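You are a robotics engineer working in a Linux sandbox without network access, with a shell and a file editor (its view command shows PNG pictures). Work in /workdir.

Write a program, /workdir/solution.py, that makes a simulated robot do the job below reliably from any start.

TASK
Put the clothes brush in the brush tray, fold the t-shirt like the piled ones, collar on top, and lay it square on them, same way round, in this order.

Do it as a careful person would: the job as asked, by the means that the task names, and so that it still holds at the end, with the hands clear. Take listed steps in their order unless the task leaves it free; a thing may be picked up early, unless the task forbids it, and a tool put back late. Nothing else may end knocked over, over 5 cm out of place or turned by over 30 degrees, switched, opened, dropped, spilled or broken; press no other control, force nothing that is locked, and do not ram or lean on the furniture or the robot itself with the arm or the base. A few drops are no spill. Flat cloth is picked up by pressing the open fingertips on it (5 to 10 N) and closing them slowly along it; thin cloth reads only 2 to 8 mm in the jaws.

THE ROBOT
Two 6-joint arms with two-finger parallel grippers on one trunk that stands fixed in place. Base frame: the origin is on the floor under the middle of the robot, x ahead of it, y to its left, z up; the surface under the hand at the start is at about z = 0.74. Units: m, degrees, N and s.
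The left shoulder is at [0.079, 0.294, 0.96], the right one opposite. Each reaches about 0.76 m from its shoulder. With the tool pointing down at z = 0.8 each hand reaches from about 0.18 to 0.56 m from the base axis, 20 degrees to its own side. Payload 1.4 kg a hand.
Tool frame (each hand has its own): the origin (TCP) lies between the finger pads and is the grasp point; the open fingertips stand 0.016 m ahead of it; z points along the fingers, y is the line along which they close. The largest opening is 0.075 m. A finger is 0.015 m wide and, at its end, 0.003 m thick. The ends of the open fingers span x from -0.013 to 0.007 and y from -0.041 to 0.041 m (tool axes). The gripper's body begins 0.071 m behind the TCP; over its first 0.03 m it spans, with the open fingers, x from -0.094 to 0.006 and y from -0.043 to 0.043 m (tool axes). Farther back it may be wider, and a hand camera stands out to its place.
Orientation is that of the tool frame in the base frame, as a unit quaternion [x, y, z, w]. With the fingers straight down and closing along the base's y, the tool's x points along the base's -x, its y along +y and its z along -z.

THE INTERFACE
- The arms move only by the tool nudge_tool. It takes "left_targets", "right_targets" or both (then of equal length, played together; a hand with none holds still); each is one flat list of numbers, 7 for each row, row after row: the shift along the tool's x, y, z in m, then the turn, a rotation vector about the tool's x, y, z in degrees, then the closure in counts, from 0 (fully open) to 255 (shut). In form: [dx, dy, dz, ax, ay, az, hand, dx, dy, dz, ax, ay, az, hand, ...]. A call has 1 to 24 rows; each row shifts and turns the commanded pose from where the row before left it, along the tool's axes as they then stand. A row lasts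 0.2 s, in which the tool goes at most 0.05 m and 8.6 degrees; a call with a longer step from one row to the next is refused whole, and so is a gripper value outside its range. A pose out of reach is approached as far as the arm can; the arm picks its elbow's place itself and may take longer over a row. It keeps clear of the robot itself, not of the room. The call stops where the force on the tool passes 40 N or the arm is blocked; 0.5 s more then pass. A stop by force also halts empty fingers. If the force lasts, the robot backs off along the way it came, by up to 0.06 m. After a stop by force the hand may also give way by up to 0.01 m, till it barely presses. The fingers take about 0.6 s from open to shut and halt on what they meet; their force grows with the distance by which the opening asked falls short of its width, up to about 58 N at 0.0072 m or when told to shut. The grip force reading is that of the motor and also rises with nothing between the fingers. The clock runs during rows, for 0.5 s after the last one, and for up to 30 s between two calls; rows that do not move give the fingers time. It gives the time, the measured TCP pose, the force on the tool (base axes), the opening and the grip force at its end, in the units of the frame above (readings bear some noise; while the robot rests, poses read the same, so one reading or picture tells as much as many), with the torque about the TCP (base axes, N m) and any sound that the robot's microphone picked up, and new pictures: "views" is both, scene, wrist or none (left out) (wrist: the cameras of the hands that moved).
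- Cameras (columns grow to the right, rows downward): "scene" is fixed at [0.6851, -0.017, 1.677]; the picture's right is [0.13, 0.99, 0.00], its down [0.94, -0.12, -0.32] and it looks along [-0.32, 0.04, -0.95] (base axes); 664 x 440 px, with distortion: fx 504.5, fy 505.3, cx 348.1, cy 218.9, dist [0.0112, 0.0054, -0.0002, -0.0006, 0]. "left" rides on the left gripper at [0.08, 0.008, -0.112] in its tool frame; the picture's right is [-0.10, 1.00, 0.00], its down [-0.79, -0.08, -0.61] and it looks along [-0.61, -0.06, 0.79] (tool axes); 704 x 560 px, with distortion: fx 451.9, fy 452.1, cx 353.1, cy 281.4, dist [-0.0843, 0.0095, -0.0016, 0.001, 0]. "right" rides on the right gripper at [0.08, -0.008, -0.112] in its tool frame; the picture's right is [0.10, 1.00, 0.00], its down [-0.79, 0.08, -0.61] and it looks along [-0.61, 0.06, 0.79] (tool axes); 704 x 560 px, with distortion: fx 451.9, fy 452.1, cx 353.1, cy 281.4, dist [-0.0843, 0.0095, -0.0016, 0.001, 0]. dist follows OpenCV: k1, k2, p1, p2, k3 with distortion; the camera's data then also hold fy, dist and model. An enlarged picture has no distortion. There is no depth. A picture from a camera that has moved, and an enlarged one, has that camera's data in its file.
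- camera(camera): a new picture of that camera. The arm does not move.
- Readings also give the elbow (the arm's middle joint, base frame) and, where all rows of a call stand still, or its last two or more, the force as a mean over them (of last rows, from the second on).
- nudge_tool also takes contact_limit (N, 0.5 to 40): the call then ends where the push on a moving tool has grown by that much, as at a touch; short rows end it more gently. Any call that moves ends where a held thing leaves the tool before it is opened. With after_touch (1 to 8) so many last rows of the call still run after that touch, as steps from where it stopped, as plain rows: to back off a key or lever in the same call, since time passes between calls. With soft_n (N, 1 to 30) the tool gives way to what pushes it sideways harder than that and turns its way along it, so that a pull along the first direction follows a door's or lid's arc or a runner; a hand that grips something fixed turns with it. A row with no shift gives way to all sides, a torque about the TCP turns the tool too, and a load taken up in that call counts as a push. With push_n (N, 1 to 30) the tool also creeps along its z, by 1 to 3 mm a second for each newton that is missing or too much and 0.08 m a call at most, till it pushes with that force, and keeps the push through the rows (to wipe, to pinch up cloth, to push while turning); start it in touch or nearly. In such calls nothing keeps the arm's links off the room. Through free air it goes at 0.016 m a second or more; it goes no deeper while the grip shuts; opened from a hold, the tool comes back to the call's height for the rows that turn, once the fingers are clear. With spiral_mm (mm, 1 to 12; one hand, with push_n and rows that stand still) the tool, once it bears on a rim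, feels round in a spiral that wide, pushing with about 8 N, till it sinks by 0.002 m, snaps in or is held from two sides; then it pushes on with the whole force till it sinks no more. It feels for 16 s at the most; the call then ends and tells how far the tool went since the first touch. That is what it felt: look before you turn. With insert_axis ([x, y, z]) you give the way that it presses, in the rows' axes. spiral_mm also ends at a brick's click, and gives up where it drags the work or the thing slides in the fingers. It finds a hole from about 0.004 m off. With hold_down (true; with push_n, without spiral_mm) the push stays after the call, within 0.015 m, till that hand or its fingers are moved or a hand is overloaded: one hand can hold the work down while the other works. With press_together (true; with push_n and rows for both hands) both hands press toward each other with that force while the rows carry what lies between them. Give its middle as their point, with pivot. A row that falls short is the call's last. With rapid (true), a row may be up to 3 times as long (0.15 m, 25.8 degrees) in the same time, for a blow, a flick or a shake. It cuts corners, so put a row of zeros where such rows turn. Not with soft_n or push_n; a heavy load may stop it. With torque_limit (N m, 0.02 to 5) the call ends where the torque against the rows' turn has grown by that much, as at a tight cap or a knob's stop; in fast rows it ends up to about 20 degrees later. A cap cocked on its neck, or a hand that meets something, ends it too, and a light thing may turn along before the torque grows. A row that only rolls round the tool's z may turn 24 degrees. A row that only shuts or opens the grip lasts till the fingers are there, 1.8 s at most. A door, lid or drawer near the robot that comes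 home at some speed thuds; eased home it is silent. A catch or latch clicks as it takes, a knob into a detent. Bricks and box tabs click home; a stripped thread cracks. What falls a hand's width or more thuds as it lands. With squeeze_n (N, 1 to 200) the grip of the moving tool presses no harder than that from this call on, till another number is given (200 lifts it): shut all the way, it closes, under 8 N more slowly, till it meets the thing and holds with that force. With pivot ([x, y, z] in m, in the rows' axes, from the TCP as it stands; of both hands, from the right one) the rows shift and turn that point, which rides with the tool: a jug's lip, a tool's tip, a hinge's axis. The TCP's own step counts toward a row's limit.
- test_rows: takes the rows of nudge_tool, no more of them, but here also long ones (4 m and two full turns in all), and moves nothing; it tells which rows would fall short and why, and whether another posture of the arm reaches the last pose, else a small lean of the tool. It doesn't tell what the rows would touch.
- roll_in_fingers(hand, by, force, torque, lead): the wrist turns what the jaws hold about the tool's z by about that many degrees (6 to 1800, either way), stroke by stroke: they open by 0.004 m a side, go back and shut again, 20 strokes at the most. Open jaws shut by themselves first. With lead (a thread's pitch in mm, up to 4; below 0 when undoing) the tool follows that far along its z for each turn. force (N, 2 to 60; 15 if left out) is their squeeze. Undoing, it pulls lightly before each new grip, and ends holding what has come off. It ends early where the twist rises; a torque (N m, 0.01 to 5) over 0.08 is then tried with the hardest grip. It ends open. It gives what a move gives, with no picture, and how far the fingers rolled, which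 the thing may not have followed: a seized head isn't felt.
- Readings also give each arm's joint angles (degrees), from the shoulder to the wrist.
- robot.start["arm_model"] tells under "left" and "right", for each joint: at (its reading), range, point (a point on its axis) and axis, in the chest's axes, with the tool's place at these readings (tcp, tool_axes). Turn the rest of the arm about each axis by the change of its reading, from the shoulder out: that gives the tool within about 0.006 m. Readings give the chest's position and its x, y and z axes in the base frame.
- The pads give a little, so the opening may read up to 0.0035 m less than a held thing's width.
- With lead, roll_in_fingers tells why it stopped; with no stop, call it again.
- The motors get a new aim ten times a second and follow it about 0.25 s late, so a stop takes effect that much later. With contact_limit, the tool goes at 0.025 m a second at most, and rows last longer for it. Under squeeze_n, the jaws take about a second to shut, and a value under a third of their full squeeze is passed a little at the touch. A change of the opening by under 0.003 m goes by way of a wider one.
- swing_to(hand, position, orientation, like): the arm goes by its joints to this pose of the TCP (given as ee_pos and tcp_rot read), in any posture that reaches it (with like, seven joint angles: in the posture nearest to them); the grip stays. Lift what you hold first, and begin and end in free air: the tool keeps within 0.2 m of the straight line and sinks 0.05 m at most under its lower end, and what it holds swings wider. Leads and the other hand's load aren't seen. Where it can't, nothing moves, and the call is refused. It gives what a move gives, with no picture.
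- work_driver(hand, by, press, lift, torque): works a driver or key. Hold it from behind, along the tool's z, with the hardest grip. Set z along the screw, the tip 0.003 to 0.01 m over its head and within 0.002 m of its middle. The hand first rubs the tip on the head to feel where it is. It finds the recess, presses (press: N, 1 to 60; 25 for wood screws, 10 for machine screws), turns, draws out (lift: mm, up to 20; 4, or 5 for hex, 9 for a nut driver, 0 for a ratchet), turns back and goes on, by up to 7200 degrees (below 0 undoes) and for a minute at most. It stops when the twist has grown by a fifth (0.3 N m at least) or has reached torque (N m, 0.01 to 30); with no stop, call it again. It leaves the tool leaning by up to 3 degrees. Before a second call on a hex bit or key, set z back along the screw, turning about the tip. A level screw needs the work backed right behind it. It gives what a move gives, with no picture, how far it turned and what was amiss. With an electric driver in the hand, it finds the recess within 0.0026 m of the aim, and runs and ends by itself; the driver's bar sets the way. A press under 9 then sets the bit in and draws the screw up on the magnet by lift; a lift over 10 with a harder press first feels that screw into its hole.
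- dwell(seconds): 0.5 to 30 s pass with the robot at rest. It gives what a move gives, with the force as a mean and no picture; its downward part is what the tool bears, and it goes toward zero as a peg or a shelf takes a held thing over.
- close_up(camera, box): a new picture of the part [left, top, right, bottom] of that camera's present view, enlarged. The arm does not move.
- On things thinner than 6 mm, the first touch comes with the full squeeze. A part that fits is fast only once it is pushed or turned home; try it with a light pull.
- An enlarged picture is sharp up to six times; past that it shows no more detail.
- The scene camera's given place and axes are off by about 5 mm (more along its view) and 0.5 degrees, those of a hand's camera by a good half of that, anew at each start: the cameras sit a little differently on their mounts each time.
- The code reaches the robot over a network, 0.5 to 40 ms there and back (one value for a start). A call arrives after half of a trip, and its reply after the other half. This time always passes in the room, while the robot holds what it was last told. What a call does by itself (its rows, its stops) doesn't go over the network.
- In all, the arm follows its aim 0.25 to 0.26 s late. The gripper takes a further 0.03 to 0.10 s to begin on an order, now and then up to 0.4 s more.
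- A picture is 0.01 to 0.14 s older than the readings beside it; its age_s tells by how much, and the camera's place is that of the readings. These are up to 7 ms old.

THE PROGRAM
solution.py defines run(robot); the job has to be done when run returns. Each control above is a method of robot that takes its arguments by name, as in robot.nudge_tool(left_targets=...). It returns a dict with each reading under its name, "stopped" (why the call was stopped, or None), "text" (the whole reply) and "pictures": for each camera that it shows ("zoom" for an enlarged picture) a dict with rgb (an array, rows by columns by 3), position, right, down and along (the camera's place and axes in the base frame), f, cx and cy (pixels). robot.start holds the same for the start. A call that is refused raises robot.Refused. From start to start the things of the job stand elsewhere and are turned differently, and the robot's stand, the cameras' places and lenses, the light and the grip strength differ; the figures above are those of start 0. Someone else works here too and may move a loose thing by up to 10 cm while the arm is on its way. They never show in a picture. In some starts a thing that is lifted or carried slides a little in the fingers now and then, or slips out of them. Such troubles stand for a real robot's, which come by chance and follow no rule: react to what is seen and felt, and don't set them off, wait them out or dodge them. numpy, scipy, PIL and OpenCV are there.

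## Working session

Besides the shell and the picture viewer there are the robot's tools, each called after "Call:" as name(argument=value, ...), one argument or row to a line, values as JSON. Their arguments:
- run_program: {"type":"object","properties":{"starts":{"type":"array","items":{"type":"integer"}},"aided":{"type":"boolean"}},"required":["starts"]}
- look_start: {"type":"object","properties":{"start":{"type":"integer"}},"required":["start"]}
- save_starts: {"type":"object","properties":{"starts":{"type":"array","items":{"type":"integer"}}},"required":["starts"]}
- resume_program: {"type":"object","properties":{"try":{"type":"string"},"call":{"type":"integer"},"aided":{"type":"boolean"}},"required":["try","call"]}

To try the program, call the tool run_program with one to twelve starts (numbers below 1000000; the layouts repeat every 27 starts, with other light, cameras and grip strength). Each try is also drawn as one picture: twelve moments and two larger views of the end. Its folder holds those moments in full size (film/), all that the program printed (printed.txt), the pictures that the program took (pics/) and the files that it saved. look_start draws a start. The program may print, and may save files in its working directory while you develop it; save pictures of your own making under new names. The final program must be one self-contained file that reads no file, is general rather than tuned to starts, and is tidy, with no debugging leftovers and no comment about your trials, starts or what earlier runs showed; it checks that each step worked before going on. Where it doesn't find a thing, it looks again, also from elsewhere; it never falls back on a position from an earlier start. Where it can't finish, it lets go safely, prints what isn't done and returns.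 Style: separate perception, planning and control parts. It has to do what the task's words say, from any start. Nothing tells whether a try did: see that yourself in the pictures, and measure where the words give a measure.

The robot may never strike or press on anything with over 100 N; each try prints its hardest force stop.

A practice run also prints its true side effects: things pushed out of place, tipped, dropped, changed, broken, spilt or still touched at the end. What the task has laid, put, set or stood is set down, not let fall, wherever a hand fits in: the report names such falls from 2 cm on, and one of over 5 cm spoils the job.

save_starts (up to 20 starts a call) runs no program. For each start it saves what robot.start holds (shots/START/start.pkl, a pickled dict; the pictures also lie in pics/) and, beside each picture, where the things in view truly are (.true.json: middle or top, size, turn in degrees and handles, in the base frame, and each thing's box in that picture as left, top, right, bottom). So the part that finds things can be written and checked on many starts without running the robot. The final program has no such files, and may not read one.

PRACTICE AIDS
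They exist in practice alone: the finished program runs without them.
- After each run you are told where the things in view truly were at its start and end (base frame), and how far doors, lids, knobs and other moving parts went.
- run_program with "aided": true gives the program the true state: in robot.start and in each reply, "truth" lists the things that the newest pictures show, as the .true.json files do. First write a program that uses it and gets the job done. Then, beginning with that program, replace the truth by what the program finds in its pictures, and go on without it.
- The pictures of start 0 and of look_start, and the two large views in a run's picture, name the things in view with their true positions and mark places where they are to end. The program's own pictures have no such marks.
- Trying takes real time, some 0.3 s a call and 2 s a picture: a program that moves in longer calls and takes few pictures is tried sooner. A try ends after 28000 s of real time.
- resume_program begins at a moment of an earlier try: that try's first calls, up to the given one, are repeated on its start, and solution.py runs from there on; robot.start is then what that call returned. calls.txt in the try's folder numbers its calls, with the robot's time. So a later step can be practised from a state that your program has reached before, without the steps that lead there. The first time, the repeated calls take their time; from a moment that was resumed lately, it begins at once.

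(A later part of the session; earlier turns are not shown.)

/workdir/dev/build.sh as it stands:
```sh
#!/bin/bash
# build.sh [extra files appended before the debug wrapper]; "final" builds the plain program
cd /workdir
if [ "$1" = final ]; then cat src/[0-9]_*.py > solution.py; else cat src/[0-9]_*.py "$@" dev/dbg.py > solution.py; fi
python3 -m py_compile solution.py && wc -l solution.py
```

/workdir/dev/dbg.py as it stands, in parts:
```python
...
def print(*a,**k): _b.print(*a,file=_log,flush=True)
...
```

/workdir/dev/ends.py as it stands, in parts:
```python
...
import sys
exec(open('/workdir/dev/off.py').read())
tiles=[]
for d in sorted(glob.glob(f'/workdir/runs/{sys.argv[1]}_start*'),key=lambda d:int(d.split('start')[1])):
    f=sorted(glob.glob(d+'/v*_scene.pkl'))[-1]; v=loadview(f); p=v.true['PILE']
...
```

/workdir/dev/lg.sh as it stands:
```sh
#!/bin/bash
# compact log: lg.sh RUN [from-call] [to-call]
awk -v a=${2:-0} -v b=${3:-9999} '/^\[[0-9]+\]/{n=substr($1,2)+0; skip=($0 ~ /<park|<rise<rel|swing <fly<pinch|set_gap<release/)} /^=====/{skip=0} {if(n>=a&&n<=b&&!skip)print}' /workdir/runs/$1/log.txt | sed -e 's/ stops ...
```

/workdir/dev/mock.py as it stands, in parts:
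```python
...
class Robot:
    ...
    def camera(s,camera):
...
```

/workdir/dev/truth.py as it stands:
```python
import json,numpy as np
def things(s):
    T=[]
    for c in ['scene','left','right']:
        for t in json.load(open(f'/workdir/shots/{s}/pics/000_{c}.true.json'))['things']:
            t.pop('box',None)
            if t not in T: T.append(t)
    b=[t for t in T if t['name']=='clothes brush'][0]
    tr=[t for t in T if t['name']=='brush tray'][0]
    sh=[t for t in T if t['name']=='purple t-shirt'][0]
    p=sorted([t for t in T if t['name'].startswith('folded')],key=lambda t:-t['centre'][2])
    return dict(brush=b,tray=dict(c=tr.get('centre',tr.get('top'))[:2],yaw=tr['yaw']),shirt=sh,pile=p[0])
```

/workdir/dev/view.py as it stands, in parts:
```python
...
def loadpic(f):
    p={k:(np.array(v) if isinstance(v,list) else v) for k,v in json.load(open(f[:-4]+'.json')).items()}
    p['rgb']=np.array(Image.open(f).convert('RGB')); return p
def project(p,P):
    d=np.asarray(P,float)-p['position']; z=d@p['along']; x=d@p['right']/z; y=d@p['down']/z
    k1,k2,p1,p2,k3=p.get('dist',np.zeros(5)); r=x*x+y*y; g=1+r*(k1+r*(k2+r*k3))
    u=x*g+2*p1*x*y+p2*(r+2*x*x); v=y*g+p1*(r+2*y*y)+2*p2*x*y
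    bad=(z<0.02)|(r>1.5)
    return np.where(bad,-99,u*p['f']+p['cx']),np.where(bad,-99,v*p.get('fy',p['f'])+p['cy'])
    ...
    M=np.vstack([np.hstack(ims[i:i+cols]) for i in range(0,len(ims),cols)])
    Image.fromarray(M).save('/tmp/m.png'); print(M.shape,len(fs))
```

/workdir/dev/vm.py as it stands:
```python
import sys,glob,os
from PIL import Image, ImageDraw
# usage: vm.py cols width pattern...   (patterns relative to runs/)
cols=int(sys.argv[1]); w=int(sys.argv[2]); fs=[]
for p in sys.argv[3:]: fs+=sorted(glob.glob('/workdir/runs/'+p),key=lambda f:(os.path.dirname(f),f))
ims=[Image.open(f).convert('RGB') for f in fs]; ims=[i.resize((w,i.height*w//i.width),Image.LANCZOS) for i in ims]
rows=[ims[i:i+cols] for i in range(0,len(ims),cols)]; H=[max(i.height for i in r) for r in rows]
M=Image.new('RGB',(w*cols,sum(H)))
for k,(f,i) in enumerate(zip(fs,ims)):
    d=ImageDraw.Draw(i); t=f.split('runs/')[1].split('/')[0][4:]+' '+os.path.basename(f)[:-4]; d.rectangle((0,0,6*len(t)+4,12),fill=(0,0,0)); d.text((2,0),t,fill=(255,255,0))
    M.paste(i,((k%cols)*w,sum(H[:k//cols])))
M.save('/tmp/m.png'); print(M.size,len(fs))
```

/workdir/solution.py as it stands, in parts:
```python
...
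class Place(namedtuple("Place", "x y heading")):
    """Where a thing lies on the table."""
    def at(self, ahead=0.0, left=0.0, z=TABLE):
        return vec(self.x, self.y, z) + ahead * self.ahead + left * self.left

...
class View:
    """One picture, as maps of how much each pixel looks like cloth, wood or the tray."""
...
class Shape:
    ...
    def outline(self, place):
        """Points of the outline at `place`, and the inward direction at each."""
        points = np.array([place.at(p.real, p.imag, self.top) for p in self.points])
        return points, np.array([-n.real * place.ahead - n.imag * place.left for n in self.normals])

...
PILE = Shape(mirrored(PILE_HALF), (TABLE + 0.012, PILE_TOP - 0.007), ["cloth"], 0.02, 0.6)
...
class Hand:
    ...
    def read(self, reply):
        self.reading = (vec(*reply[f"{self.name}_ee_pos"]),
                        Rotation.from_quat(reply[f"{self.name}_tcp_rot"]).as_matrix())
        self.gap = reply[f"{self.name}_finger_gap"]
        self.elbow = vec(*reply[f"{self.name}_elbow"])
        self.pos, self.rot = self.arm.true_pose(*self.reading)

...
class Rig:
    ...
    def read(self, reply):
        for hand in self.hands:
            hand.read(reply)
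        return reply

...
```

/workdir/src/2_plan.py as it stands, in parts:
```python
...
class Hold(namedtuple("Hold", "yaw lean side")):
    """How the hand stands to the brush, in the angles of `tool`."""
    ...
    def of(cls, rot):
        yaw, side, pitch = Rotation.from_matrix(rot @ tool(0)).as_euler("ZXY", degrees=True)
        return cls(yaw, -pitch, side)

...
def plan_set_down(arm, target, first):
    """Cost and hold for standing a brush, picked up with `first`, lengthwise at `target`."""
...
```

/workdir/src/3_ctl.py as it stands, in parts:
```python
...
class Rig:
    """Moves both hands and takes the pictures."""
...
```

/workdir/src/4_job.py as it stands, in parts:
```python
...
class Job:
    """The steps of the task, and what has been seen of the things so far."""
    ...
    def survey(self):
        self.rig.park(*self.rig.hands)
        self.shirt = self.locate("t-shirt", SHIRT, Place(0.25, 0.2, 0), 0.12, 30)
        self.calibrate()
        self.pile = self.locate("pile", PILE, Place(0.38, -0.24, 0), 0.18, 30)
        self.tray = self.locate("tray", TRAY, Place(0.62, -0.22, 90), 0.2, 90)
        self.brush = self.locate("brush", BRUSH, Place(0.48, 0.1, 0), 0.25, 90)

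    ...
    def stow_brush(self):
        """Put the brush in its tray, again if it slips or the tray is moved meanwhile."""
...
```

```bash
cd /workdir; cp solution.py /tmp/solution_035.py; for d in runs/035_*; do echo "$d: [$(cat $d/printed.txt | head -3)] pics $(ls $d/pics 2>/dev/null | wc -l) film $(ls $d/film 2>/dev/null | wc -l)"; done; cmp solution.py runs/035_start100/solution.py && echo same
cat > dev/ends2.py <<'E'
# ends2.py TRY [cols]: top-down crops round pile and tray from the last scene picture of each start
import sys
exec(open('/workdir/dev/off.py').read())
from view import loadpic
tiles=[]; px=int(os.environ.get('PX',300)); half=0.17
for d in sorted(glob.glob(f'/workdir/runs/{sys.argv[1]}_start*'),key=lambda d:int(d.split('start')[1])):
    s=int(d.split('start')[1]); t=things(s%27); p=Place(*t['pile']['centre'][:2],t['pile']['yaw']+90)
    v=View(loadpic(sorted(glob.glob(d+'/pics/*_scene.png'))[-1]),np.eye(4),[]); c=p.at(z=0.815)
    a=np.linspace(half,-half,px); g=c+np.stack([*np.meshgrid(a,a,indexing='ij'),np.zeros((px,px))],-1)
    col,row,_=v.project(g); im=cv2.remap(v.picture['rgb'],col.astype('f4'),row.astype('f4'),cv2.INTER_CUBIC)
    for q in PILE.outline(p)[0]: cv2.circle(im,(int((half-(q[1]-c[1]))/2/half*px),int((half-(q[0]-c[0]))/2/half*px)),1,(0,255,0),-1)
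    cv2.putText(im,str(s),(4,16),0,0.55,(255,255,0),2); tiles.append(im)
n=int(sys.argv[2]) if len(sys.argv)>2 else 5
tiles+=[tiles[0]*0]*(-len(tiles)%n)
cv2.imwrite('/tmp/m.png',np.vstack([np.hstack(tiles[i:i+n]) for i in range(0,len(tiles),n)])[...,::-1])
E
PX=330 python3 dev/ends2.py 035 5
```

```text
runs/035_start100: [] pics 76 film 12
runs/035_start101: [] pics 82 film 12
runs/035_start102: [] pics 90 film 12
runs/035_start103: [] pics 80 film 12
runs/035_start104: [] pics 84 film 12
runs/035_start105: [] pics 74 film 12
runs/035_start106: [] pics 78 film 12
runs/035_start107: [] pics 76 film 12
runs/035_start108: [] pics 76 film 12
runs/035_start109: [] pics 80 film 12
same
```

View /tmp/m.png

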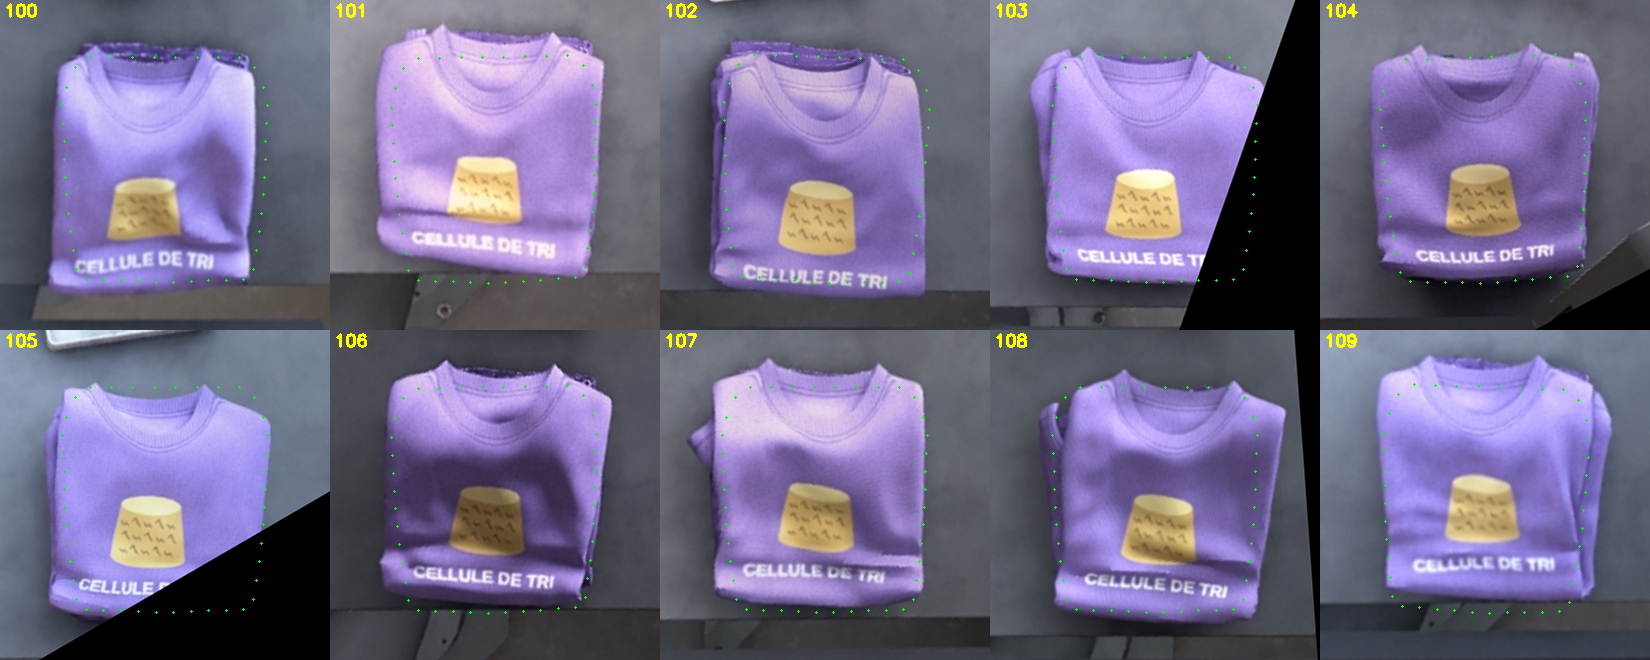

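```bash
cd /workdir; for d in runs/035_*; do echo "${d##*_} $(ls $d/pics | grep png | sed -e 's/.*_//; s/.png//; s/scene/s/; s/left/L/; s/right/R/' | tr -d '\n')"; done; grep -v -E "camera$|swing_to$|nudge_tool$" runs/035_*/calls.txt | head
```

```text
start100 LRsssLLLRRRsssRsssssLssLsssLRsssssLRss
start101 LRsssLLLRRRsssRsssssLssLssLsLsLRsssssLRss
start102 LRsssLLLRRRsssRsssssLssLssLsLLLsLLLRsssssLRss
start103 LRsssLLLRRRsssRsssssLssLsssLsLRsssssLRss
start104 LRsssLLLRRRsssRsssssLssLsssLsLsLRsssssLRss
start105 LRsssLLLRRRsssRsssssLssLssLRsssssLRss
start106 LRsssLLLRRRsssRsssssLssLssLsLRsssssLRss
start107 LRsssLLLRRRsssRsssssLssLsssLRsssssLRss
start108 LRsssLLLRRRsssRsssssLssLsssLRsssssLRss
start109 LRsssLLLRRRsssRsssssLssLsssLsLRsssssLRss
```

View /workdir/runs/035_start104/film.png

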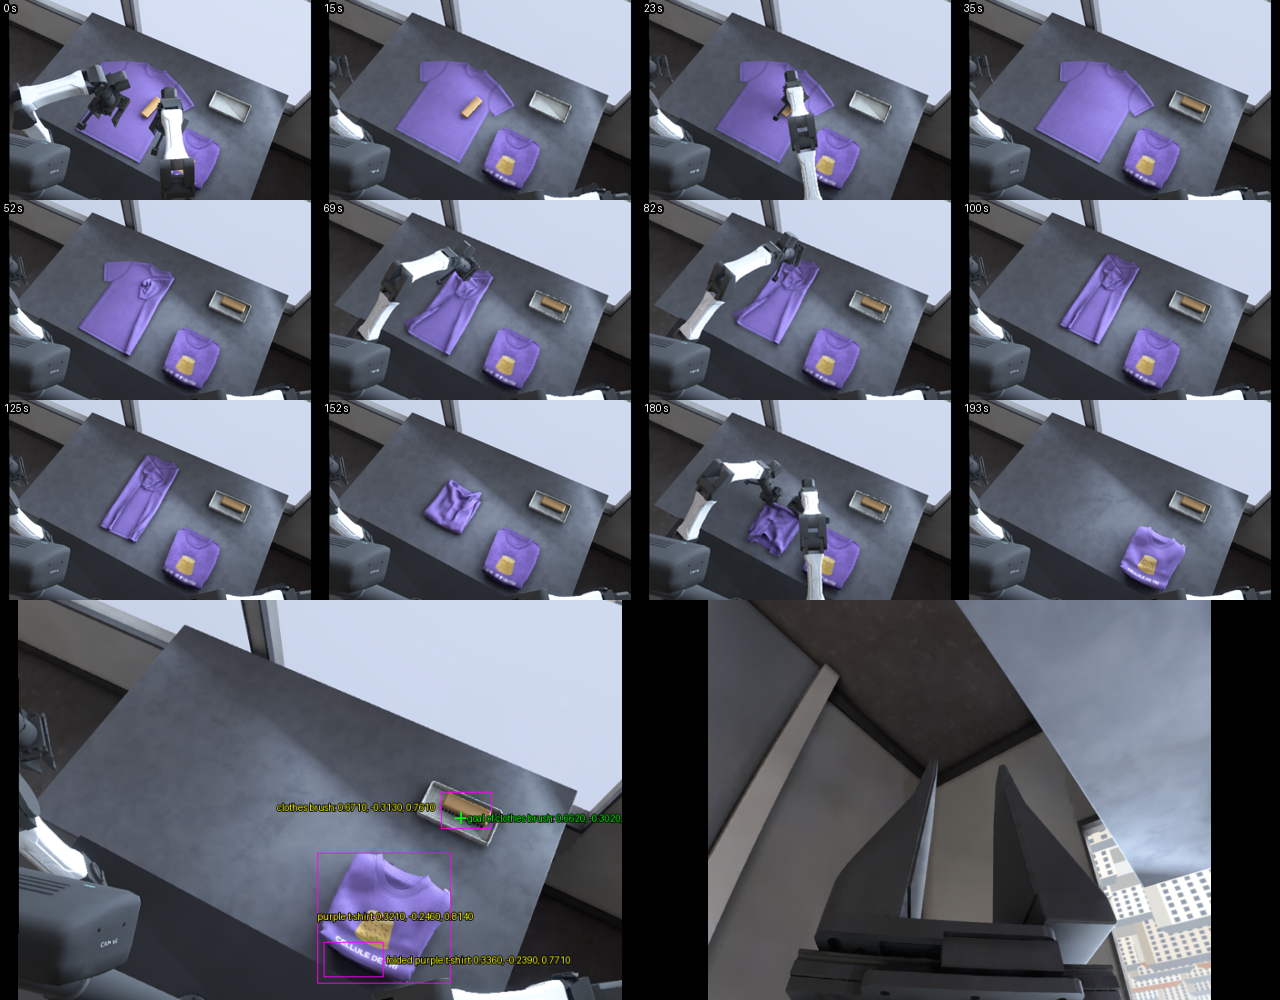

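Call:
run_program(
  starts=[110,111,112,113,114,115,116,117,118],
)

```text
start 110: the program ran to its end; ended at 161 s after 128 calls; force stops 0; side effects: none; picture: runs/036_start110/film.png
truly, at the start (base frame, m): clothes brush middle [0.47, 0.09, 0.761], turned -25.0 degrees; brush tray top [0.589, -0.301, 0.744], turned -92.0 degrees; purple t-shirt middle [0.469, 0.19, 0.742], its own corners (two of the hem, then the upper outer ends) [[0.209, 0.008, 0.742], [0.209, 0.372, 0.743], [0.596, 0.465, 0.743], [0.596, -0.085, 0.743]], the middle of its top edge [0.693, 0.19, 0.742], 100% lying open; folded purple t-shirt middle [0.335, -0.249, 0.792], turned -89.0 degrees; folded purple t-shirt middle [0.336, -0.247, 0.771], turned -88.0 degrees; folded purple t-shirt middle [0.339, -0.255, 0.75], turned -91.0 degrees; brush tray middle [0.589, -0.301, 0.752], turned -92.0 degrees
truly, at the end (base frame, m): clothes brush middle [0.581, -0.307, 0.761], turned -90.0 degrees; brush tray top [0.589, -0.301, 0.744], turned -92.0 degrees; purple t-shirt middle [0.33, -0.247, 0.816], its own corners (two of the hem, then the upper outer ends) [[0.452, -0.17, 0.812], [0.424, -0.331, 0.809], [0.379, -0.235, 0.813], [0.372, -0.296, 0.823]], the middle of its top edge [0.443, -0.254, 0.804], 28% lying open; folded purple t-shirt middle [0.335, -0.249, 0.792], turned -89.0 degrees; folded purple t-shirt middle [0.336, -0.247, 0.771], turned -88.0 degrees; folded purple t-shirt middle [0.339, -0.255, 0.75], turned -91.0 degrees

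start 111: the program ran to its end; ended at 151 s after 127 calls; force stops 0; side effects: none; picture: runs/036_start111/film.png
truly, at the start (base frame, m): clothes brush middle [0.47, 0.14, 0.761], turned -25.0 degrees; brush tray top [0.628, -0.176, 0.744], turned -86.0 degrees; purple t-shirt middle [0.469, 0.24, 0.742], its own corners (two of the hem, then the upper outer ends) [[0.209, 0.058, 0.742], [0.209, 0.422, 0.743], [0.596, 0.515, 0.743], [0.596, -0.035, 0.743]], the middle of its top edge [0.693, 0.24, 0.742], 100% lying open; folded purple t-shirt middle [0.327, -0.21, 0.792], turned -87.0 degrees; folded purple t-shirt middle [0.329, -0.207, 0.771], turned -86.0 degrees; folded purple t-shirt middle [0.334, -0.214, 0.75], turned -89.0 degrees; brush tray middle [0.628, -0.176, 0.752], turned -86.0 degrees
truly, at the end (base frame, m): clothes brush middle [0.63, -0.166, 0.761], turned -85.0 degrees; brush tray top [0.628, -0.176, 0.744], turned -86.0 degrees; purple t-shirt middle [0.326, -0.195, 0.816], its own corners (two of the hem, then the upper outer ends) [[0.426, -0.098, 0.804], [0.418, -0.27, 0.804], [0.377, -0.195, 0.807], [0.385, -0.223, 0.829]], the middle of its top edge [0.452, -0.205, 0.796], 28% lying open; folded purple t-shirt middle [0.327, -0.21, 0.792], turned -87.0 degrees; folded purple t-shirt middle [0.329, -0.207, 0.771], turned -86.0 degrees; folded purple t-shirt middle [0.334, -0.214, 0.75], turned -89.0 degrees

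start 112: the program ran to its end; ended at 158 s after 134 calls; force stops 0; side effects: none; picture: runs/036_start112/film.png
truly, at the start (base frame, m): clothes brush middle [0.52, 0.09, 0.761], turned -25.0 degrees; brush tray top [0.721, -0.203, 0.744], turned -82.0 degrees; purple t-shirt middle [0.519, 0.19, 0.742], its own corners (two of the hem, then the upper outer ends) [[0.259, 0.008, 0.742], [0.259, 0.372, 0.743], [0.646, 0.465, 0.743], [0.646, -0.085, 0.743]], the middle of its top edge [0.743, 0.19, 0.742], 100% lying open; folded purple t-shirt middle [0.378, -0.247, 0.792], turned -90.0 degrees; folded purple t-shirt middle [0.378, -0.246, 0.771], turned -88.0 degrees; folded purple t-shirt middle [0.382, -0.253, 0.75], turned -91.0 degrees
truly, at the end (base frame, m): clothes brush middle [0.731, -0.221, 0.765], turned -78.0 degrees; brush tray top [0.72, -0.203, 0.744], turned -82.0 degrees; purple t-shirt middle [0.38, -0.24, 0.814], its own corners (two of the hem, then the upper outer ends) [[0.502, -0.152, 0.805], [0.486, -0.356, 0.805], [0.433, -0.222, 0.809], [0.411, -0.275, 0.815]], the middle of its top edge [0.497, -0.255, 0.802], 30% lying open; folded purple t-shirt middle [0.378, -0.247, 0.792], turned -90.0 degrees; folded purple t-shirt middle [0.378, -0.246, 0.771], turned -88.0 degrees; folded purple t-shirt middle [0.382, -0.253, 0.75], turned -91.0 degrees

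start 113: the program ran to its end; ended at 151 s after 127 calls; force stops 0; side effects: none; picture: runs/036_start113/film.png
truly, at the start (base frame, m): clothes brush middle [0.464, 0.153, 0.761], turned 2.0 degrees; brush tray top [0.603, -0.209, 0.744], turned -98.0 degrees; purple t-shirt middle [0.469, 0.24, 0.742], its own corners (two of the hem, then the upper outer ends) [[0.209, 0.058, 0.742], [0.209, 0.422, 0.743], [0.596, 0.515, 0.743], [0.596, -0.035, 0.743]], the middle of its top edge [0.693, 0.24, 0.742], 100% lying open; folded purple t-shirt middle [0.333, -0.22, 0.792], turned -91.0 degrees; folded purple t-shirt middle [0.331, -0.22, 0.771], turned -90.0 degrees; folded purple t-shirt middle [0.336, -0.227, 0.75], turned -92.0 degrees; brush tray middle [0.603, -0.209, 0.752], turned -98.0 degrees
truly, at the end (base frame, m): clothes brush middle [0.608, -0.201, 0.761], turned -82.0 degrees; brush tray top [0.603, -0.209, 0.744], turned -98.0 degrees; purple t-shirt middle [0.324, -0.215, 0.815], its own corners (two of the hem, then the upper outer ends) [[0.434, -0.14, 0.807], [0.404, -0.316, 0.81], [0.369, -0.202, 0.807], [0.365, -0.27, 0.827]], the middle of its top edge [0.449, -0.221, 0.804], 29% lying open; folded purple t-shirt middle [0.333, -0.22, 0.792], turned -91.0 degrees; folded purple t-shirt middle [0.331, -0.22, 0.771], turned -90.0 degrees; folded purple t-shirt middle [0.336, -0.227, 0.75], turned -92.0 degrees

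start 114: the program ran to its end; ended at 187 s after 143 calls; force stops 0; side effects: none; picture: runs/036_start114/film.png
truly, at the start (base frame, m): clothes brush middle [0.47, 0.04, 0.761], turned -25.0 degrees; brush tray top [0.574, -0.296, 0.744], turned -81.0 degrees; purple t-shirt middle [0.469, 0.14, 0.742], its own corners (two of the hem, then the upper outer ends) [[0.209, -0.042, 0.742], [0.209, 0.322, 0.743], [0.596, 0.415, 0.743], [0.596, -0.135, 0.743]], the middle of its top edge [0.693, 0.14, 0.742], 100% lying open; folded purple t-shirt middle [0.333, -0.331, 0.792], turned -92.0 degrees; folded purple t-shirt middle [0.33, -0.332, 0.771], turned -91.0 degrees; folded purple t-shirt middle [0.336, -0.339, 0.75], turned -94.0 degrees; brush tray middle [0.574, -0.296, 0.752], turned -81.0 degrees
truly, at the end (base frame, m): clothes brush middle [0.569, -0.298, 0.761], turned 95.0 degrees; brush tray top [0.574, -0.296, 0.744], turned -81.0 degrees; purple t-shirt middle [0.321, -0.324, 0.817], its own corners (two of the hem, then the upper outer ends) [[0.432, -0.264, 0.809], [0.402, -0.425, 0.811], [0.379, -0.359, 0.807], [0.366, -0.353, 0.828]], the middle of its top edge [0.445, -0.308, 0.804], 29% lying open; folded purple t-shirt middle [0.333, -0.331, 0.792], turned -92.0 degrees; folded purple t-shirt middle [0.33, -0.332, 0.771], turned -91.0 degrees; folded purple t-shirt middle [0.336, -0.339, 0.75], turned -94.0 degrees

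start 115: the program ran to its end; ended at 155 s after 132 calls; force stops 0; side effects: none; picture: runs/036_start115/film.png
truly, at the start (base frame, m): clothes brush middle [0.517, 0.097, 0.761], turned -12.0 degrees; brush tray top [0.658, -0.208, 0.744], turned -121.0 degrees; purple t-shirt middle [0.519, 0.19, 0.742], its own corners (two of the hem, then the upper outer ends) [[0.259, 0.008, 0.742], [0.259, 0.372, 0.743], [0.646, 0.465, 0.743], [0.646, -0.085, 0.743]], the middle of its top edge [0.743, 0.19, 0.742], 100% lying open; folded purple t-shirt middle [0.383, -0.24, 0.792], turned -88.0 degrees; folded purple t-shirt middle [0.384, -0.238, 0.771], turned -87.0 degrees; folded purple t-shirt middle [0.388, -0.245, 0.75], turned -90.0 degrees; brush tray middle [0.658, -0.208, 0.752], turned -121.0 degrees
truly, at the end (base frame, m): clothes brush middle [0.649, -0.212, 0.761], turned 50.0 degrees; brush tray top [0.658, -0.208, 0.744], turned -121.0 degrees; purple t-shirt middle [0.37, -0.226, 0.811], its own corners (two of the hem, then the upper outer ends) [[0.479, -0.114, 0.768], [0.49, -0.318, 0.813], [0.42, -0.22, 0.816], [0.405, -0.266, 0.813]], the middle of its top edge [0.488, -0.241, 0.805], 30% lying open; folded purple t-shirt middle [0.383, -0.24, 0.792], turned -88.0 degrees; folded purple t-shirt middle [0.384, -0.238, 0.771], turned -87.0 degrees; folded purple t-shirt middle [0.388, -0.245, 0.75], turned -90.0 degrees

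start 116: the program ran to its end; ended at 85 s after 81 calls; force stops 0; side effects: none; picture: runs/036_start116/film.png
truly, at the start (base frame, m): clothes brush middle [0.467, 0.062, 0.761], turned 0.0 degrees; brush tray top [0.658, -0.272, 0.744], turned -99.0 degrees; purple t-shirt middle [0.469, 0.14, 0.742], its own corners (two of the hem, then the upper outer ends) [[0.209, -0.042, 0.742], [0.209, 0.322, 0.743], [0.596, 0.415, 0.743], [0.596, -0.135, 0.743]], the middle of its top edge [0.693, 0.14, 0.742], 100% lying open; folded purple t-shirt middle [0.332, -0.261, 0.792], turned -92.0 degrees; folded purple t-shirt middle [0.329, -0.262, 0.771], turned -91.0 degrees; folded purple t-shirt middle [0.335, -0.27, 0.75], turned -94.0 degrees; brush tray middle [0.658, -0.272, 0.752], turned -99.0 degrees
truly, at the end (base frame, m): clothes brush middle [0.659, -0.279, 0.761], turned -88.0 degrees; brush tray top [0.658, -0.272, 0.744], turned -99.0 degrees; purple t-shirt middle [0.461, 0.097, 0.744], its own corners (two of the hem, then the upper outer ends) [[0.199, -0.063, 0.742], [0.238, 0.296, 0.742], [0.569, 0.346, 0.742], [0.59, -0.146, 0.742]], the middle of its top edge [0.679, 0.078, 0.742], 92% lying open; folded purple t-shirt middle [0.332, -0.261, 0.792], turned -92.0 degrees; folded purple t-shirt middle [0.335, -0.27, 0.75], turned -94.0 degrees
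Not done: folding the t-shirt, laying it square on the pile (the t-shirt was not found).

start 117: the program ran to its end; ended at 177 s after 141 calls; force stops 0; side effects: none; picture: runs/036_start117/film.png
truly, at the start (base frame, m): clothes brush middle [0.471, 0.044, 0.761], turned -23.0 degrees; brush tray top [0.601, -0.259, 0.744], turned -54.0 degrees; purple t-shirt middle [0.469, 0.14, 0.742], its own corners (two of the hem, then the upper outer ends) [[0.209, -0.042, 0.742], [0.209, 0.322, 0.743], [0.596, 0.415, 0.743], [0.596, -0.135, 0.743]], the middle of its top edge [0.693, 0.14, 0.742], 100% lying open; folded purple t-shirt middle [0.334, -0.316, 0.792], turned -90.0 degrees; folded purple t-shirt middle [0.334, -0.314, 0.771], turned -89.0 degrees; folded purple t-shirt middle [0.337, -0.322, 0.75], turned -91.0 degrees
truly, at the end (base frame, m): clothes brush middle [0.599, -0.261, 0.761], turned -56.0 degrees; brush tray top [0.601, -0.259, 0.744], turned -54.0 degrees; purple t-shirt middle [0.341, -0.311, 0.816], its own corners (two of the hem, then the upper outer ends) [[0.442, -0.217, 0.798], [0.432, -0.414, 0.809], [0.405, -0.322, 0.817], [0.396, -0.338, 0.827]], the middle of its top edge [0.46, -0.316, 0.795], 29% lying open; folded purple t-shirt middle [0.334, -0.316, 0.792], turned -90.0 degrees; folded purple t-shirt middle [0.334, -0.314, 0.771], turned -89.0 degrees; folded purple t-shirt middle [0.337, -0.322, 0.75], turned -91.0 degrees

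start 118: the program ran to its end; ended at 156 s after 129 calls; force stops 0; side effects: none; picture: runs/036_start118/film.png
truly, at the start (base frame, m): clothes brush middle [0.47, 0.09, 0.761], turned -25.0 degrees; brush tray top [0.685, -0.241, 0.744], turned -52.0 degrees; purple t-shirt middle [0.469, 0.19, 0.742], its own corners (two of the hem, then the upper outer ends) [[0.209, 0.008, 0.742], [0.209, 0.372, 0.743], [0.596, 0.465, 0.743], [0.596, -0.085, 0.743]], the middle of its top edge [0.693, 0.19, 0.742], 100% lying open; folded purple t-shirt middle [0.333, -0.254, 0.792], turned -89.0 degrees; folded purple t-shirt middle [0.334, -0.252, 0.771], turned -88.0 degrees; folded purple t-shirt middle [0.337, -0.259, 0.75], turned -90.0 degrees
truly, at the end (base frame, m): clothes brush middle [0.682, -0.238, 0.761], turned -49.0 degrees; brush tray top [0.685, -0.241, 0.744], turned -52.0 degrees; purple t-shirt middle [0.339, -0.245, 0.814], its own corners (two of the hem, then the upper outer ends) [[0.44, -0.15, 0.806], [0.44, -0.354, 0.808], [0.391, -0.233, 0.817], [0.384, -0.28, 0.819]], the middle of its top edge [0.459, -0.233, 0.795], 30% lying open; folded purple t-shirt middle [0.333, -0.254, 0.792], turned -89.0 degrees; folded purple t-shirt middle [0.334, -0.252, 0.771], turned -88.0 degrees; folded purple t-shirt middle [0.337, -0.259, 0.75], turned -90.0 degrees
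```

```bash
cd /workdir; d=runs/036_start116; ls $d/pics | grep png | tr '\n' ' '; python3 dev/vm.py 4 450 $(ls $d/pics/*.png | sed -n '15,34p' | sed 's#runs/##')
```

```text
000_left.png 000_right.png 000_scene.png 003_scene.png 004_scene.png 006_left.png 008_left.png 010_left.png 014_right.png 016_right.png 018_right.png 021_scene.png 022_scene.png 023_scene.png 026_right.png 036_scene.png 037_scene.png 040_right.png 051_scene.png 052_scene.png 055_right.png 060_scene.png 062_scene.png 071_scene.png 072_scene.png 073_scene.png 075_left.png 078_left.png 082_left.png 085_left.png 089_right.png (1800, 1726) 17
```

View /tmp/m.png

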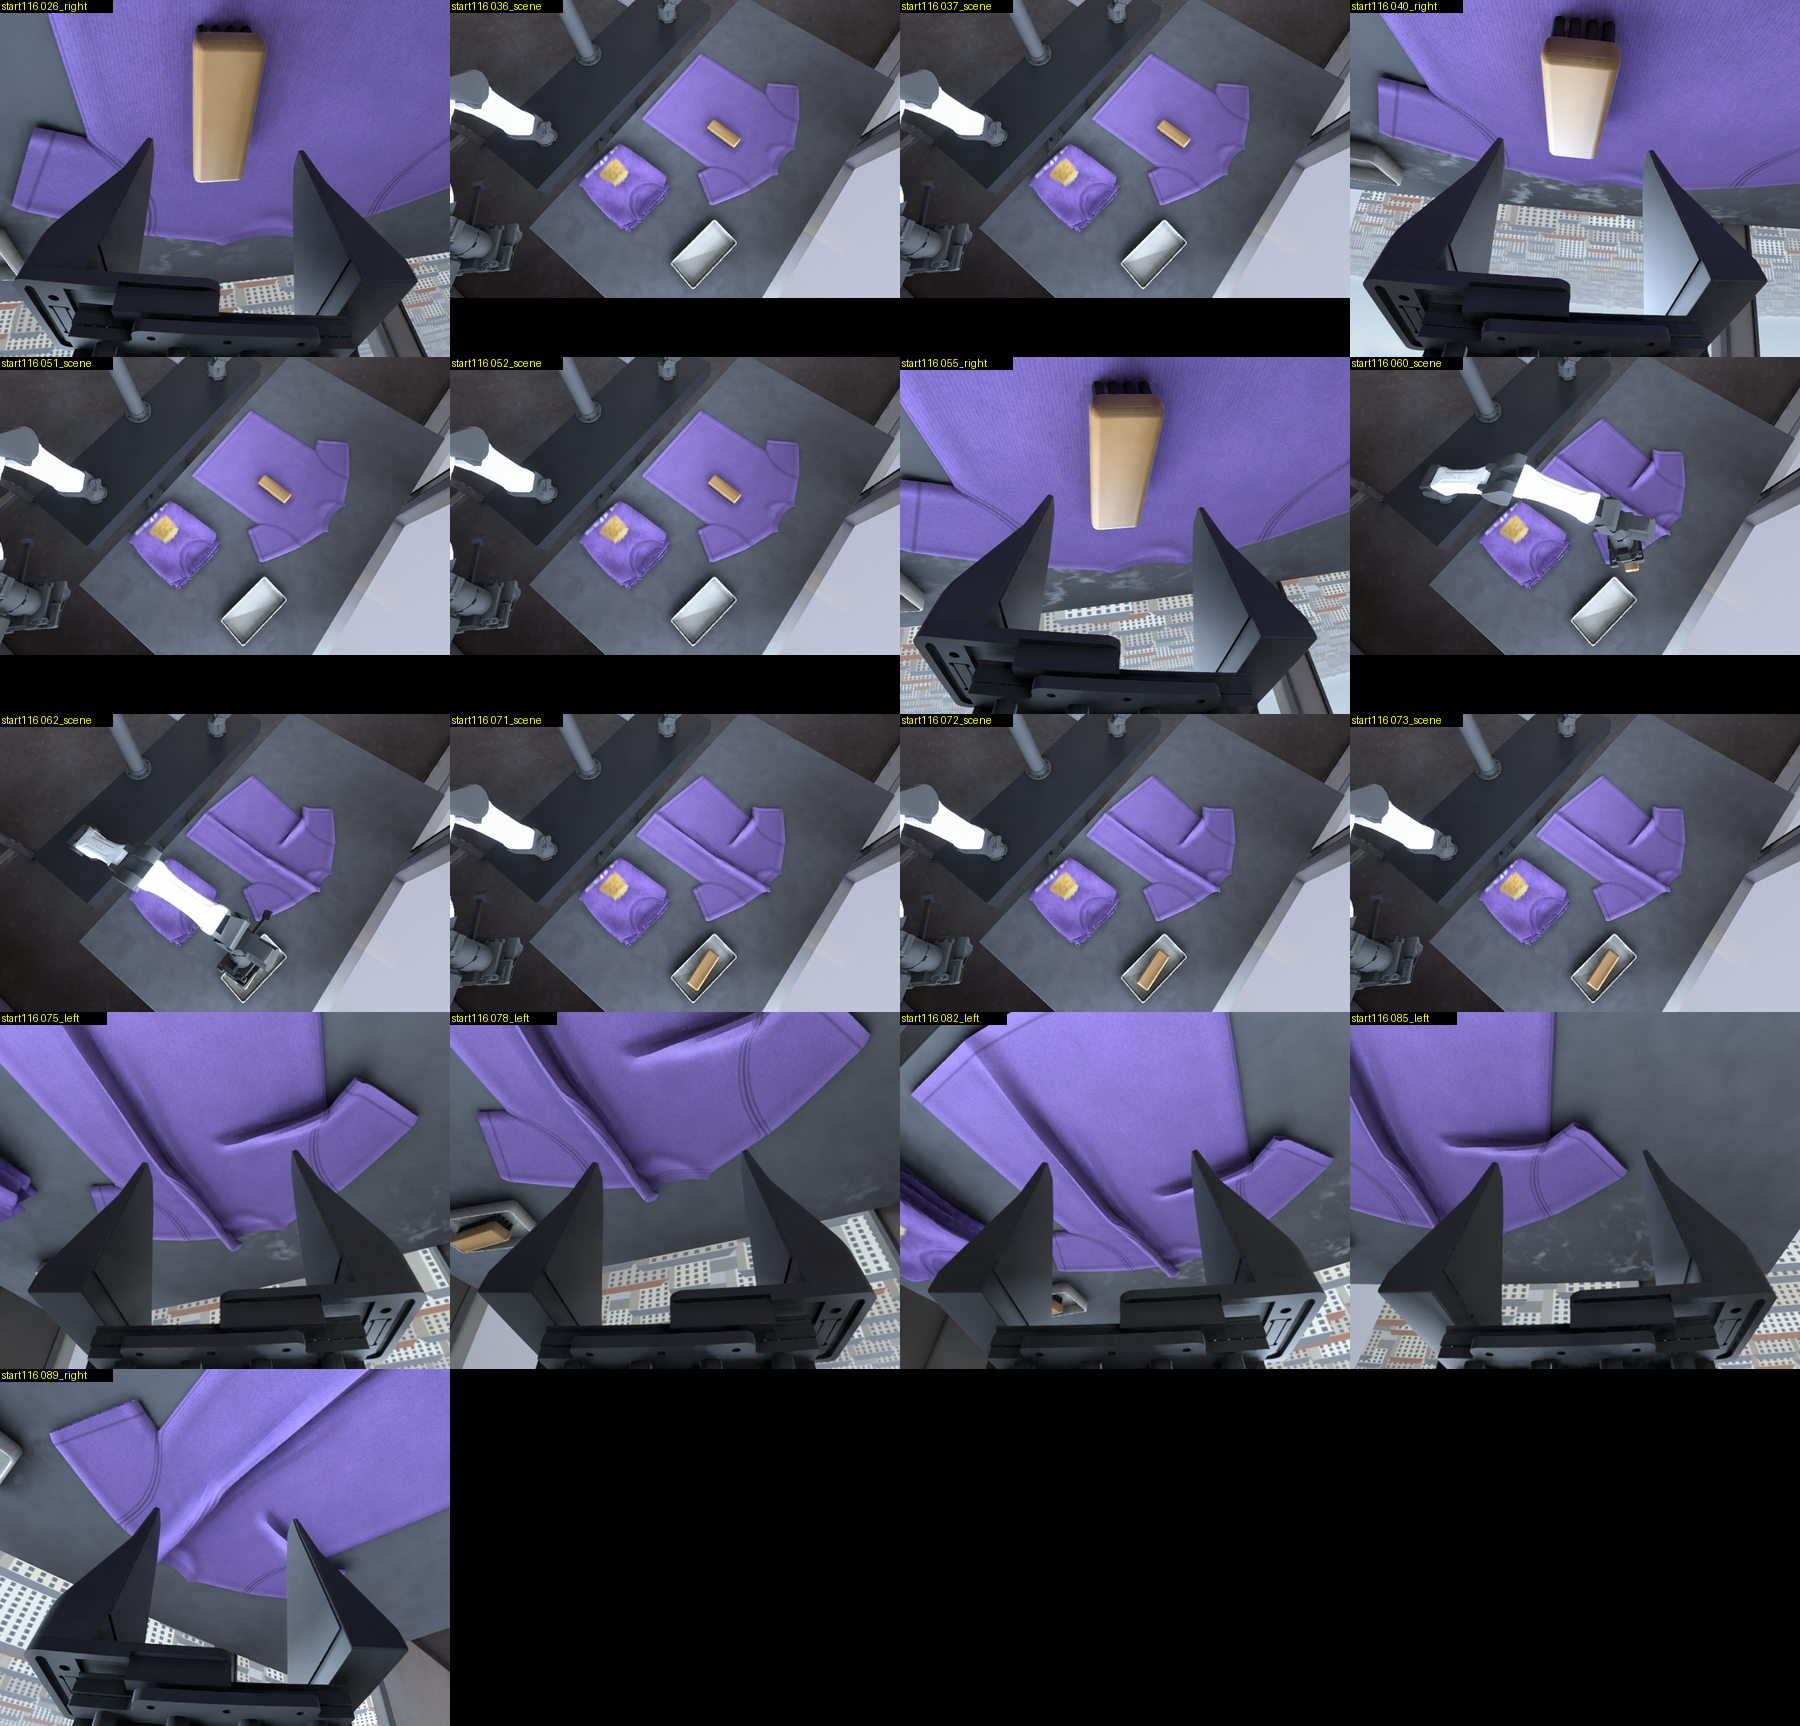

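```bash
cd /workdir; sed -n 20,66p runs/036_start116/calls.txt | awk '{printf "%s:%s:%s ",$1,$2,substr($4,1,3)}'; cat > /tmp/x_brush.py <<'E'
_pp=plan_pick
def plan_pick(arm,b,t):
    r=_pp(arm,b,t); print('     plan_pick',r and np.round(r), r and np.round(plan_set_down(arm,t,r)[1])); return r
def experiment(robot):
    job=Job(robot); job.survey(); job.stow_brush()
E
dev/build.sh /tmp/x_brush.py
```

```text
20:15.6:cam 21:15.7:cam 22:17.9:swi 23:18.8:nud 24:18.8:cam 25:20.2:nud 26:22.7:nud 27:25.1:nud 28:26.4:nud 29:27.5:nud 30:28.9:nud 31:30.5:swi 32:30.5:cam 33:30.6:cam 34:33.0:swi 35:33.9:nud 36:34.0:cam 37:35.3:nud 38:38.0:nud 39:40.1:nud 40:41.2:nud 41:42.4:nud 42:43.9:nud 43:44.6:nud 44:46.3:swi 45:46.3:cam 46:46.4:cam 47:48.7:swi 48:49.6:nud 49:49.6:cam 50:51.0:nud 51:53.8:nud 52:56.4:nud 53:56.4:cam 54:58.2:nud 55:58.2:cam 56:59.2:nud 57:60.9:nud 58:62.3:nud 59:63.6:nud 60:65.0:nud 61:65.9:nud 62:67.3:swi 63:67.3:cam 64:67.4:cam 65:67.7:cam 66:69.4:swi 1366 solution.py
```

Call:
run_program(
  starts=[116,112],
  aided=true,
)

```text
start 116: the program ran to its end; ended at 36 s after 39 calls; force stops 0; side effects: none; picture: runs/037_start116/film.png
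truly, at the start (base frame, m): clothes brush middle [0.467, 0.062, 0.761], turned 0.0 degrees; brush tray top [0.658, -0.272, 0.744], turned -99.0 degrees; purple t-shirt middle [0.469, 0.14, 0.742], its own corners (two of the hem, then the upper outer ends) [[0.209, -0.042, 0.742], [0.209, 0.322, 0.743], [0.596, 0.415, 0.743], [0.596, -0.135, 0.743]], the middle of its top edge [0.693, 0.14, 0.742], 100% lying open; folded purple t-shirt middle [0.332, -0.261, 0.792], turned -92.0 degrees; folded purple t-shirt middle [0.329, -0.262, 0.771], turned -91.0 degrees; folded purple t-shirt middle [0.335, -0.27, 0.75], turned -94.0 degrees; brush tray middle [0.658, -0.272, 0.752], turned -99.0 degrees
truly, at the end (base frame, m): clothes brush middle [0.651, -0.28, 0.761], turned -98.0 degrees; brush tray top [0.658, -0.272, 0.744], turned -99.0 degrees; purple t-shirt middle [0.469, 0.14, 0.742], its own corners (two of the hem, then the upper outer ends) [[0.209, -0.042, 0.742], [0.209, 0.322, 0.742], [0.596, 0.415, 0.742], [0.596, -0.134, 0.742]], the middle of its top edge [0.693, 0.14, 0.742], 100% lying open; folded purple t-shirt middle [0.332, -0.261, 0.792], turned -92.0 degrees; folded purple t-shirt middle [0.329, -0.262, 0.771], turned -91.0 degrees; folded purple t-shirt middle [0.335, -0.27, 0.75], turned -94.0 degrees

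start 112: the program ran to its end; ended at 36 s after 39 calls; force stops 0; side effects: none; picture: runs/037_start112/film.png
truly, at the start (base frame, m): clothes brush middle [0.52, 0.09, 0.761], turned -25.0 degrees; brush tray top [0.721, -0.203, 0.744], turned -82.0 degrees; purple t-shirt middle [0.519, 0.19, 0.742], its own corners (two of the hem, then the upper outer ends) [[0.259, 0.008, 0.742], [0.259, 0.372, 0.743], [0.646, 0.465, 0.743], [0.646, -0.085, 0.743]], the middle of its top edge [0.743, 0.19, 0.742], 100% lying open; folded purple t-shirt middle [0.378, -0.247, 0.792], turned -90.0 degrees; folded purple t-shirt middle [0.378, -0.246, 0.771], turned -88.0 degrees; folded purple t-shirt middle [0.382, -0.253, 0.75], turned -91.0 degrees
truly, at the end (base frame, m): clothes brush middle [0.735, -0.22, 0.765], turned -77.0 degrees; brush tray top [0.72, -0.203, 0.744], turned -82.0 degrees; purple t-shirt middle [0.533, 0.194, 0.742], its own corners (two of the hem, then the upper outer ends) [[0.291, -0.004, 0.742], [0.265, 0.36, 0.742], [0.645, 0.471, 0.741], [0.662, -0.072, 0.741]], the middle of its top edge [0.755, 0.203, 0.742], 100% lying open; folded purple t-shirt middle [0.378, -0.247, 0.792], turned -90.0 degrees; folded purple t-shirt middle [0.378, -0.246, 0.771], turned -88.0 degrees; folded purple t-shirt middle [0.382, -0.253, 0.75], turned -91.0 degrees
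```

```bash
cd /workdir; dev/lg.sh 037_start112 21 39 | grep -v -E "fit TRAY" | cut -c1-200; echo; dev/lg.sh 037_start116 21 30 | grep -v -E "t-shirt|fit TRAY" | cut -c1-160; grep -h calibrate runs/037*/log.txt | grep -v -E "cam|swing" | cut -c1-110
```

```text
[21] cam scene <locate<survey<experiment
fit BRUSH (0.480 0.100 0.0) -> (0.517 0.084 -24.0) 0.96
===== stow_brush [] after call 21
plan_pick [-24.  30.  12.] [-72.  30.  32.]
plan_pick [-24.  30.  12.] [-72.  30.  32.]
[22] swing <fly<sight_brush<pick_brush t=17.5  
r [0.488 0.089 0.902] e[-2  3  2] a2 F[-3 -3  0] gap 0.0751
[23] nudge <sight_brush<pick_brush<carry_brush t=18.4  
r [0.483 0.082 0.831] e[-7 -5  0] a2 F[1 0 1] gap 0.0751
[24] cam right <sight_brush<pick_brush<carry_brush
fit BRUSH (0.517 0.084 -24.0) -> (0.526 0.092 -24.6) 0.91
[25] nudge <pick_brush<carry_brush<stow_brush t=19.8  
r [0.531 0.099 0.782] e[3 1 4] a1 F[-1 -2  0] gap 0.064
[26] nudge <set_gap<pick_brush<carry_brush t=22.9  
r [0.531 0.101 0.779] e[4 3 1] a1 F[6 7 1] gap 0.0349
[27] nudge <carry_brush<stow_brush<experiment t=25.2  
r [ 0.669 -0.059  0.825] e[-3 -3  0] a2 F[4 1 0] gap 0.0349
[28] cam scene <carry_brush<stow_brush<experiment
TRUE clothes brush {m: [0.683, -0.072, 0.813], 'yaw': -46.0, 'tilt': 115}
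TRUE purple t-shirt {m: [0.533, 0.194, 0.742], c: [[0.645, 0.471, 0.741], [0.265, 0.36, 0.742], [0.291, -0.004, 0.742], [0.662, -0.072, 0.741]], 'top_z': 0.75, 'neck': [0.755, 0.203, 0.742]}
[29] nudge <carry_brush<stow_brush<experiment t=27.0  
r [ 0.702 -0.21   0.818] e[-6  1 -7] a2 F[10  2 -2] gap 0.0349
[30] cam scene <carry_brush<stow_brush<experiment
TRUE clothes brush {m: [0.71, -0.226, 0.804], 'yaw': -71.0, 'tilt': 120}
[31] nudge <carry_brush<stow_brush<experiment t=27.7  
r [ 0.713 -0.211  0.821] e[-1  0  2] a1 F[-10  -2  -1] gap 0.0349
[32] nudge <carry_brush<stow_brush<experiment t=28.9  
r [ 0.706 -0.211  0.782] e[-3  0  2] a1 F[-1  1  3] gap 0.0349
[33] nudge <set_gap<unhand<carry_brush t=30.0  
r [ 0.708 -0.211  0.782] e[-2  0  2] a1 F[-9 -3  3] gap 0.0495
[34] nudge <unhand<carry_brush<stow_brush t=31.8  
r [ 0.732 -0.204  0.798] e[2 1 4] a1 F[-10  -3   2] gap 0.0729
[35] nudge <unhand<carry_brush<stow_brush t=33.1  
r [ 0.693 -0.183  0.832] e[-3  1 -6] a1 F[ 8  2 -1] gap 0.0729
[38] cam scene <locate<stow_brush<experiment
TRUE clothes brush {m: [0.735, -0.22, 0.765], 'yaw': -77.0, 'tilt': 80}
[39] cam scene <locate<stow_brush<experiment
fit BRUSH (0.520 -0.060 0.0) -> (0.717 -0.225 -75.5) 0.56

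[21] cam scene <locate<survey<experiment
fit BRUSH (0.480 0.100 0.0) -> (0.458 0.060 0.0) 0.98
===== stow_brush [] after call 21
plan_pick [ 0. 10. 12.] [-99.  10.  20.]
plan_pick [ 0. 10. 12.] [-99.  10.  20.]
[22] swing <fly<sight_brush<pick_brush t=17.8  
r [0.45  0.052 0.903] e[1 2 3] a1 F[-7 -5 -2] gap 0.075
[23] nudge <sight_brush<pick_brush<carry_brush t=18.7  
r [0.445 0.045 0.839] e[-4 -5  3] a1 F[0 0 1] gap 0.075
[24] cam right <sight_brush<pick_brush<carry_brush
fit BRUSH (0.458 0.060 0.0) -> (0.456 0.053 -0.3) 0.87
[25] nudge <pick_brush<carry_brush<stow_brush t=20.1  
r [0.459 0.054 0.777] e[-3 -3  1] a1 F[-7 -6  1] gap 0.0643
[26] nudge <set_gap<pick_brush<carry_brush t=23.2  
r [0.462 0.058 0.776] e[1 1 0] a1 F[-1  0 -1] gap 0.044
[27] nudge <carry_brush<stow_brush<experiment t=26.2  
r [ 0.604 -0.11   0.819] e[-3 -3 -6] a1 F[ 7  3 -1] gap 0.044
[28] cam scene <carry_brush<stow_brush<experiment
TRUE clothes brush {m: [0.611, -0.114, 0.807], 'yaw': -49.0, 'tilt': 6}
[29] nudge <carry_brush<stow_brush<experiment t=28.6  
r [ 0.641 -0.269  0.82 ] e[-4  3 -5] a2 F[10  1 -1] gap 0.044
[30] cam scene <carry_brush<stow_brush<experiment
TRUE clothes brush {m: [0.639, -0.278, 0.81], 'yaw': -97.0, 'tilt': 9}
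      calibrate [ 4.399  0.055 -2.92   0.002  0.002 -0.003  2.396 -0.717 -1.292  0.    -0.005 -0.004  0.034  0
      calibrate [ 6.536  2.28  -3.694  0.001  0.001 -0.003 -1.2   -0.742  1.807  0.003 -0.002 -0.001 -0.192  0
```

```bash
cd /workdir; cat > /tmp/x_r.py <<'E'
def experiment(robot):
    s=robot.start
    print({k:v for k,v in s.items() if k.startswith('right')}); 
    rig=Rig(robot); h=rig.right; print(h.pos,np.round(Hold.of(h.rot)))
    r=robot.r.camera(camera='right'); print([t for t in r['truth'] if 'brush' in t['name']])
    cv2.imwrite('a_right.jpg',r['pictures']['right']['rgb'][...,::-1])
    r=robot.r.camera(camera='scene'); print([t for t in r['truth'] if 'clothes' in t['name']])
    cv2.imwrite('a_scene.jpg',r['pictures']['scene']['rgb'][...,::-1])
    r=robot.r.camera(camera='left')
    _b.print(open('log.txt').read())
E
sed -i 's/rig=Rig(robot); h=rig.right; print(h.pos,np.round(Hold.of(h.rot)))/print(np.round(Hold.of(Rotation.from_quat(s["right_tcp_rot"]).as_matrix())))/' /tmp/x_r.py; dev/build.sh /tmp/x_r.py
```

```text
1371 solution.py
```

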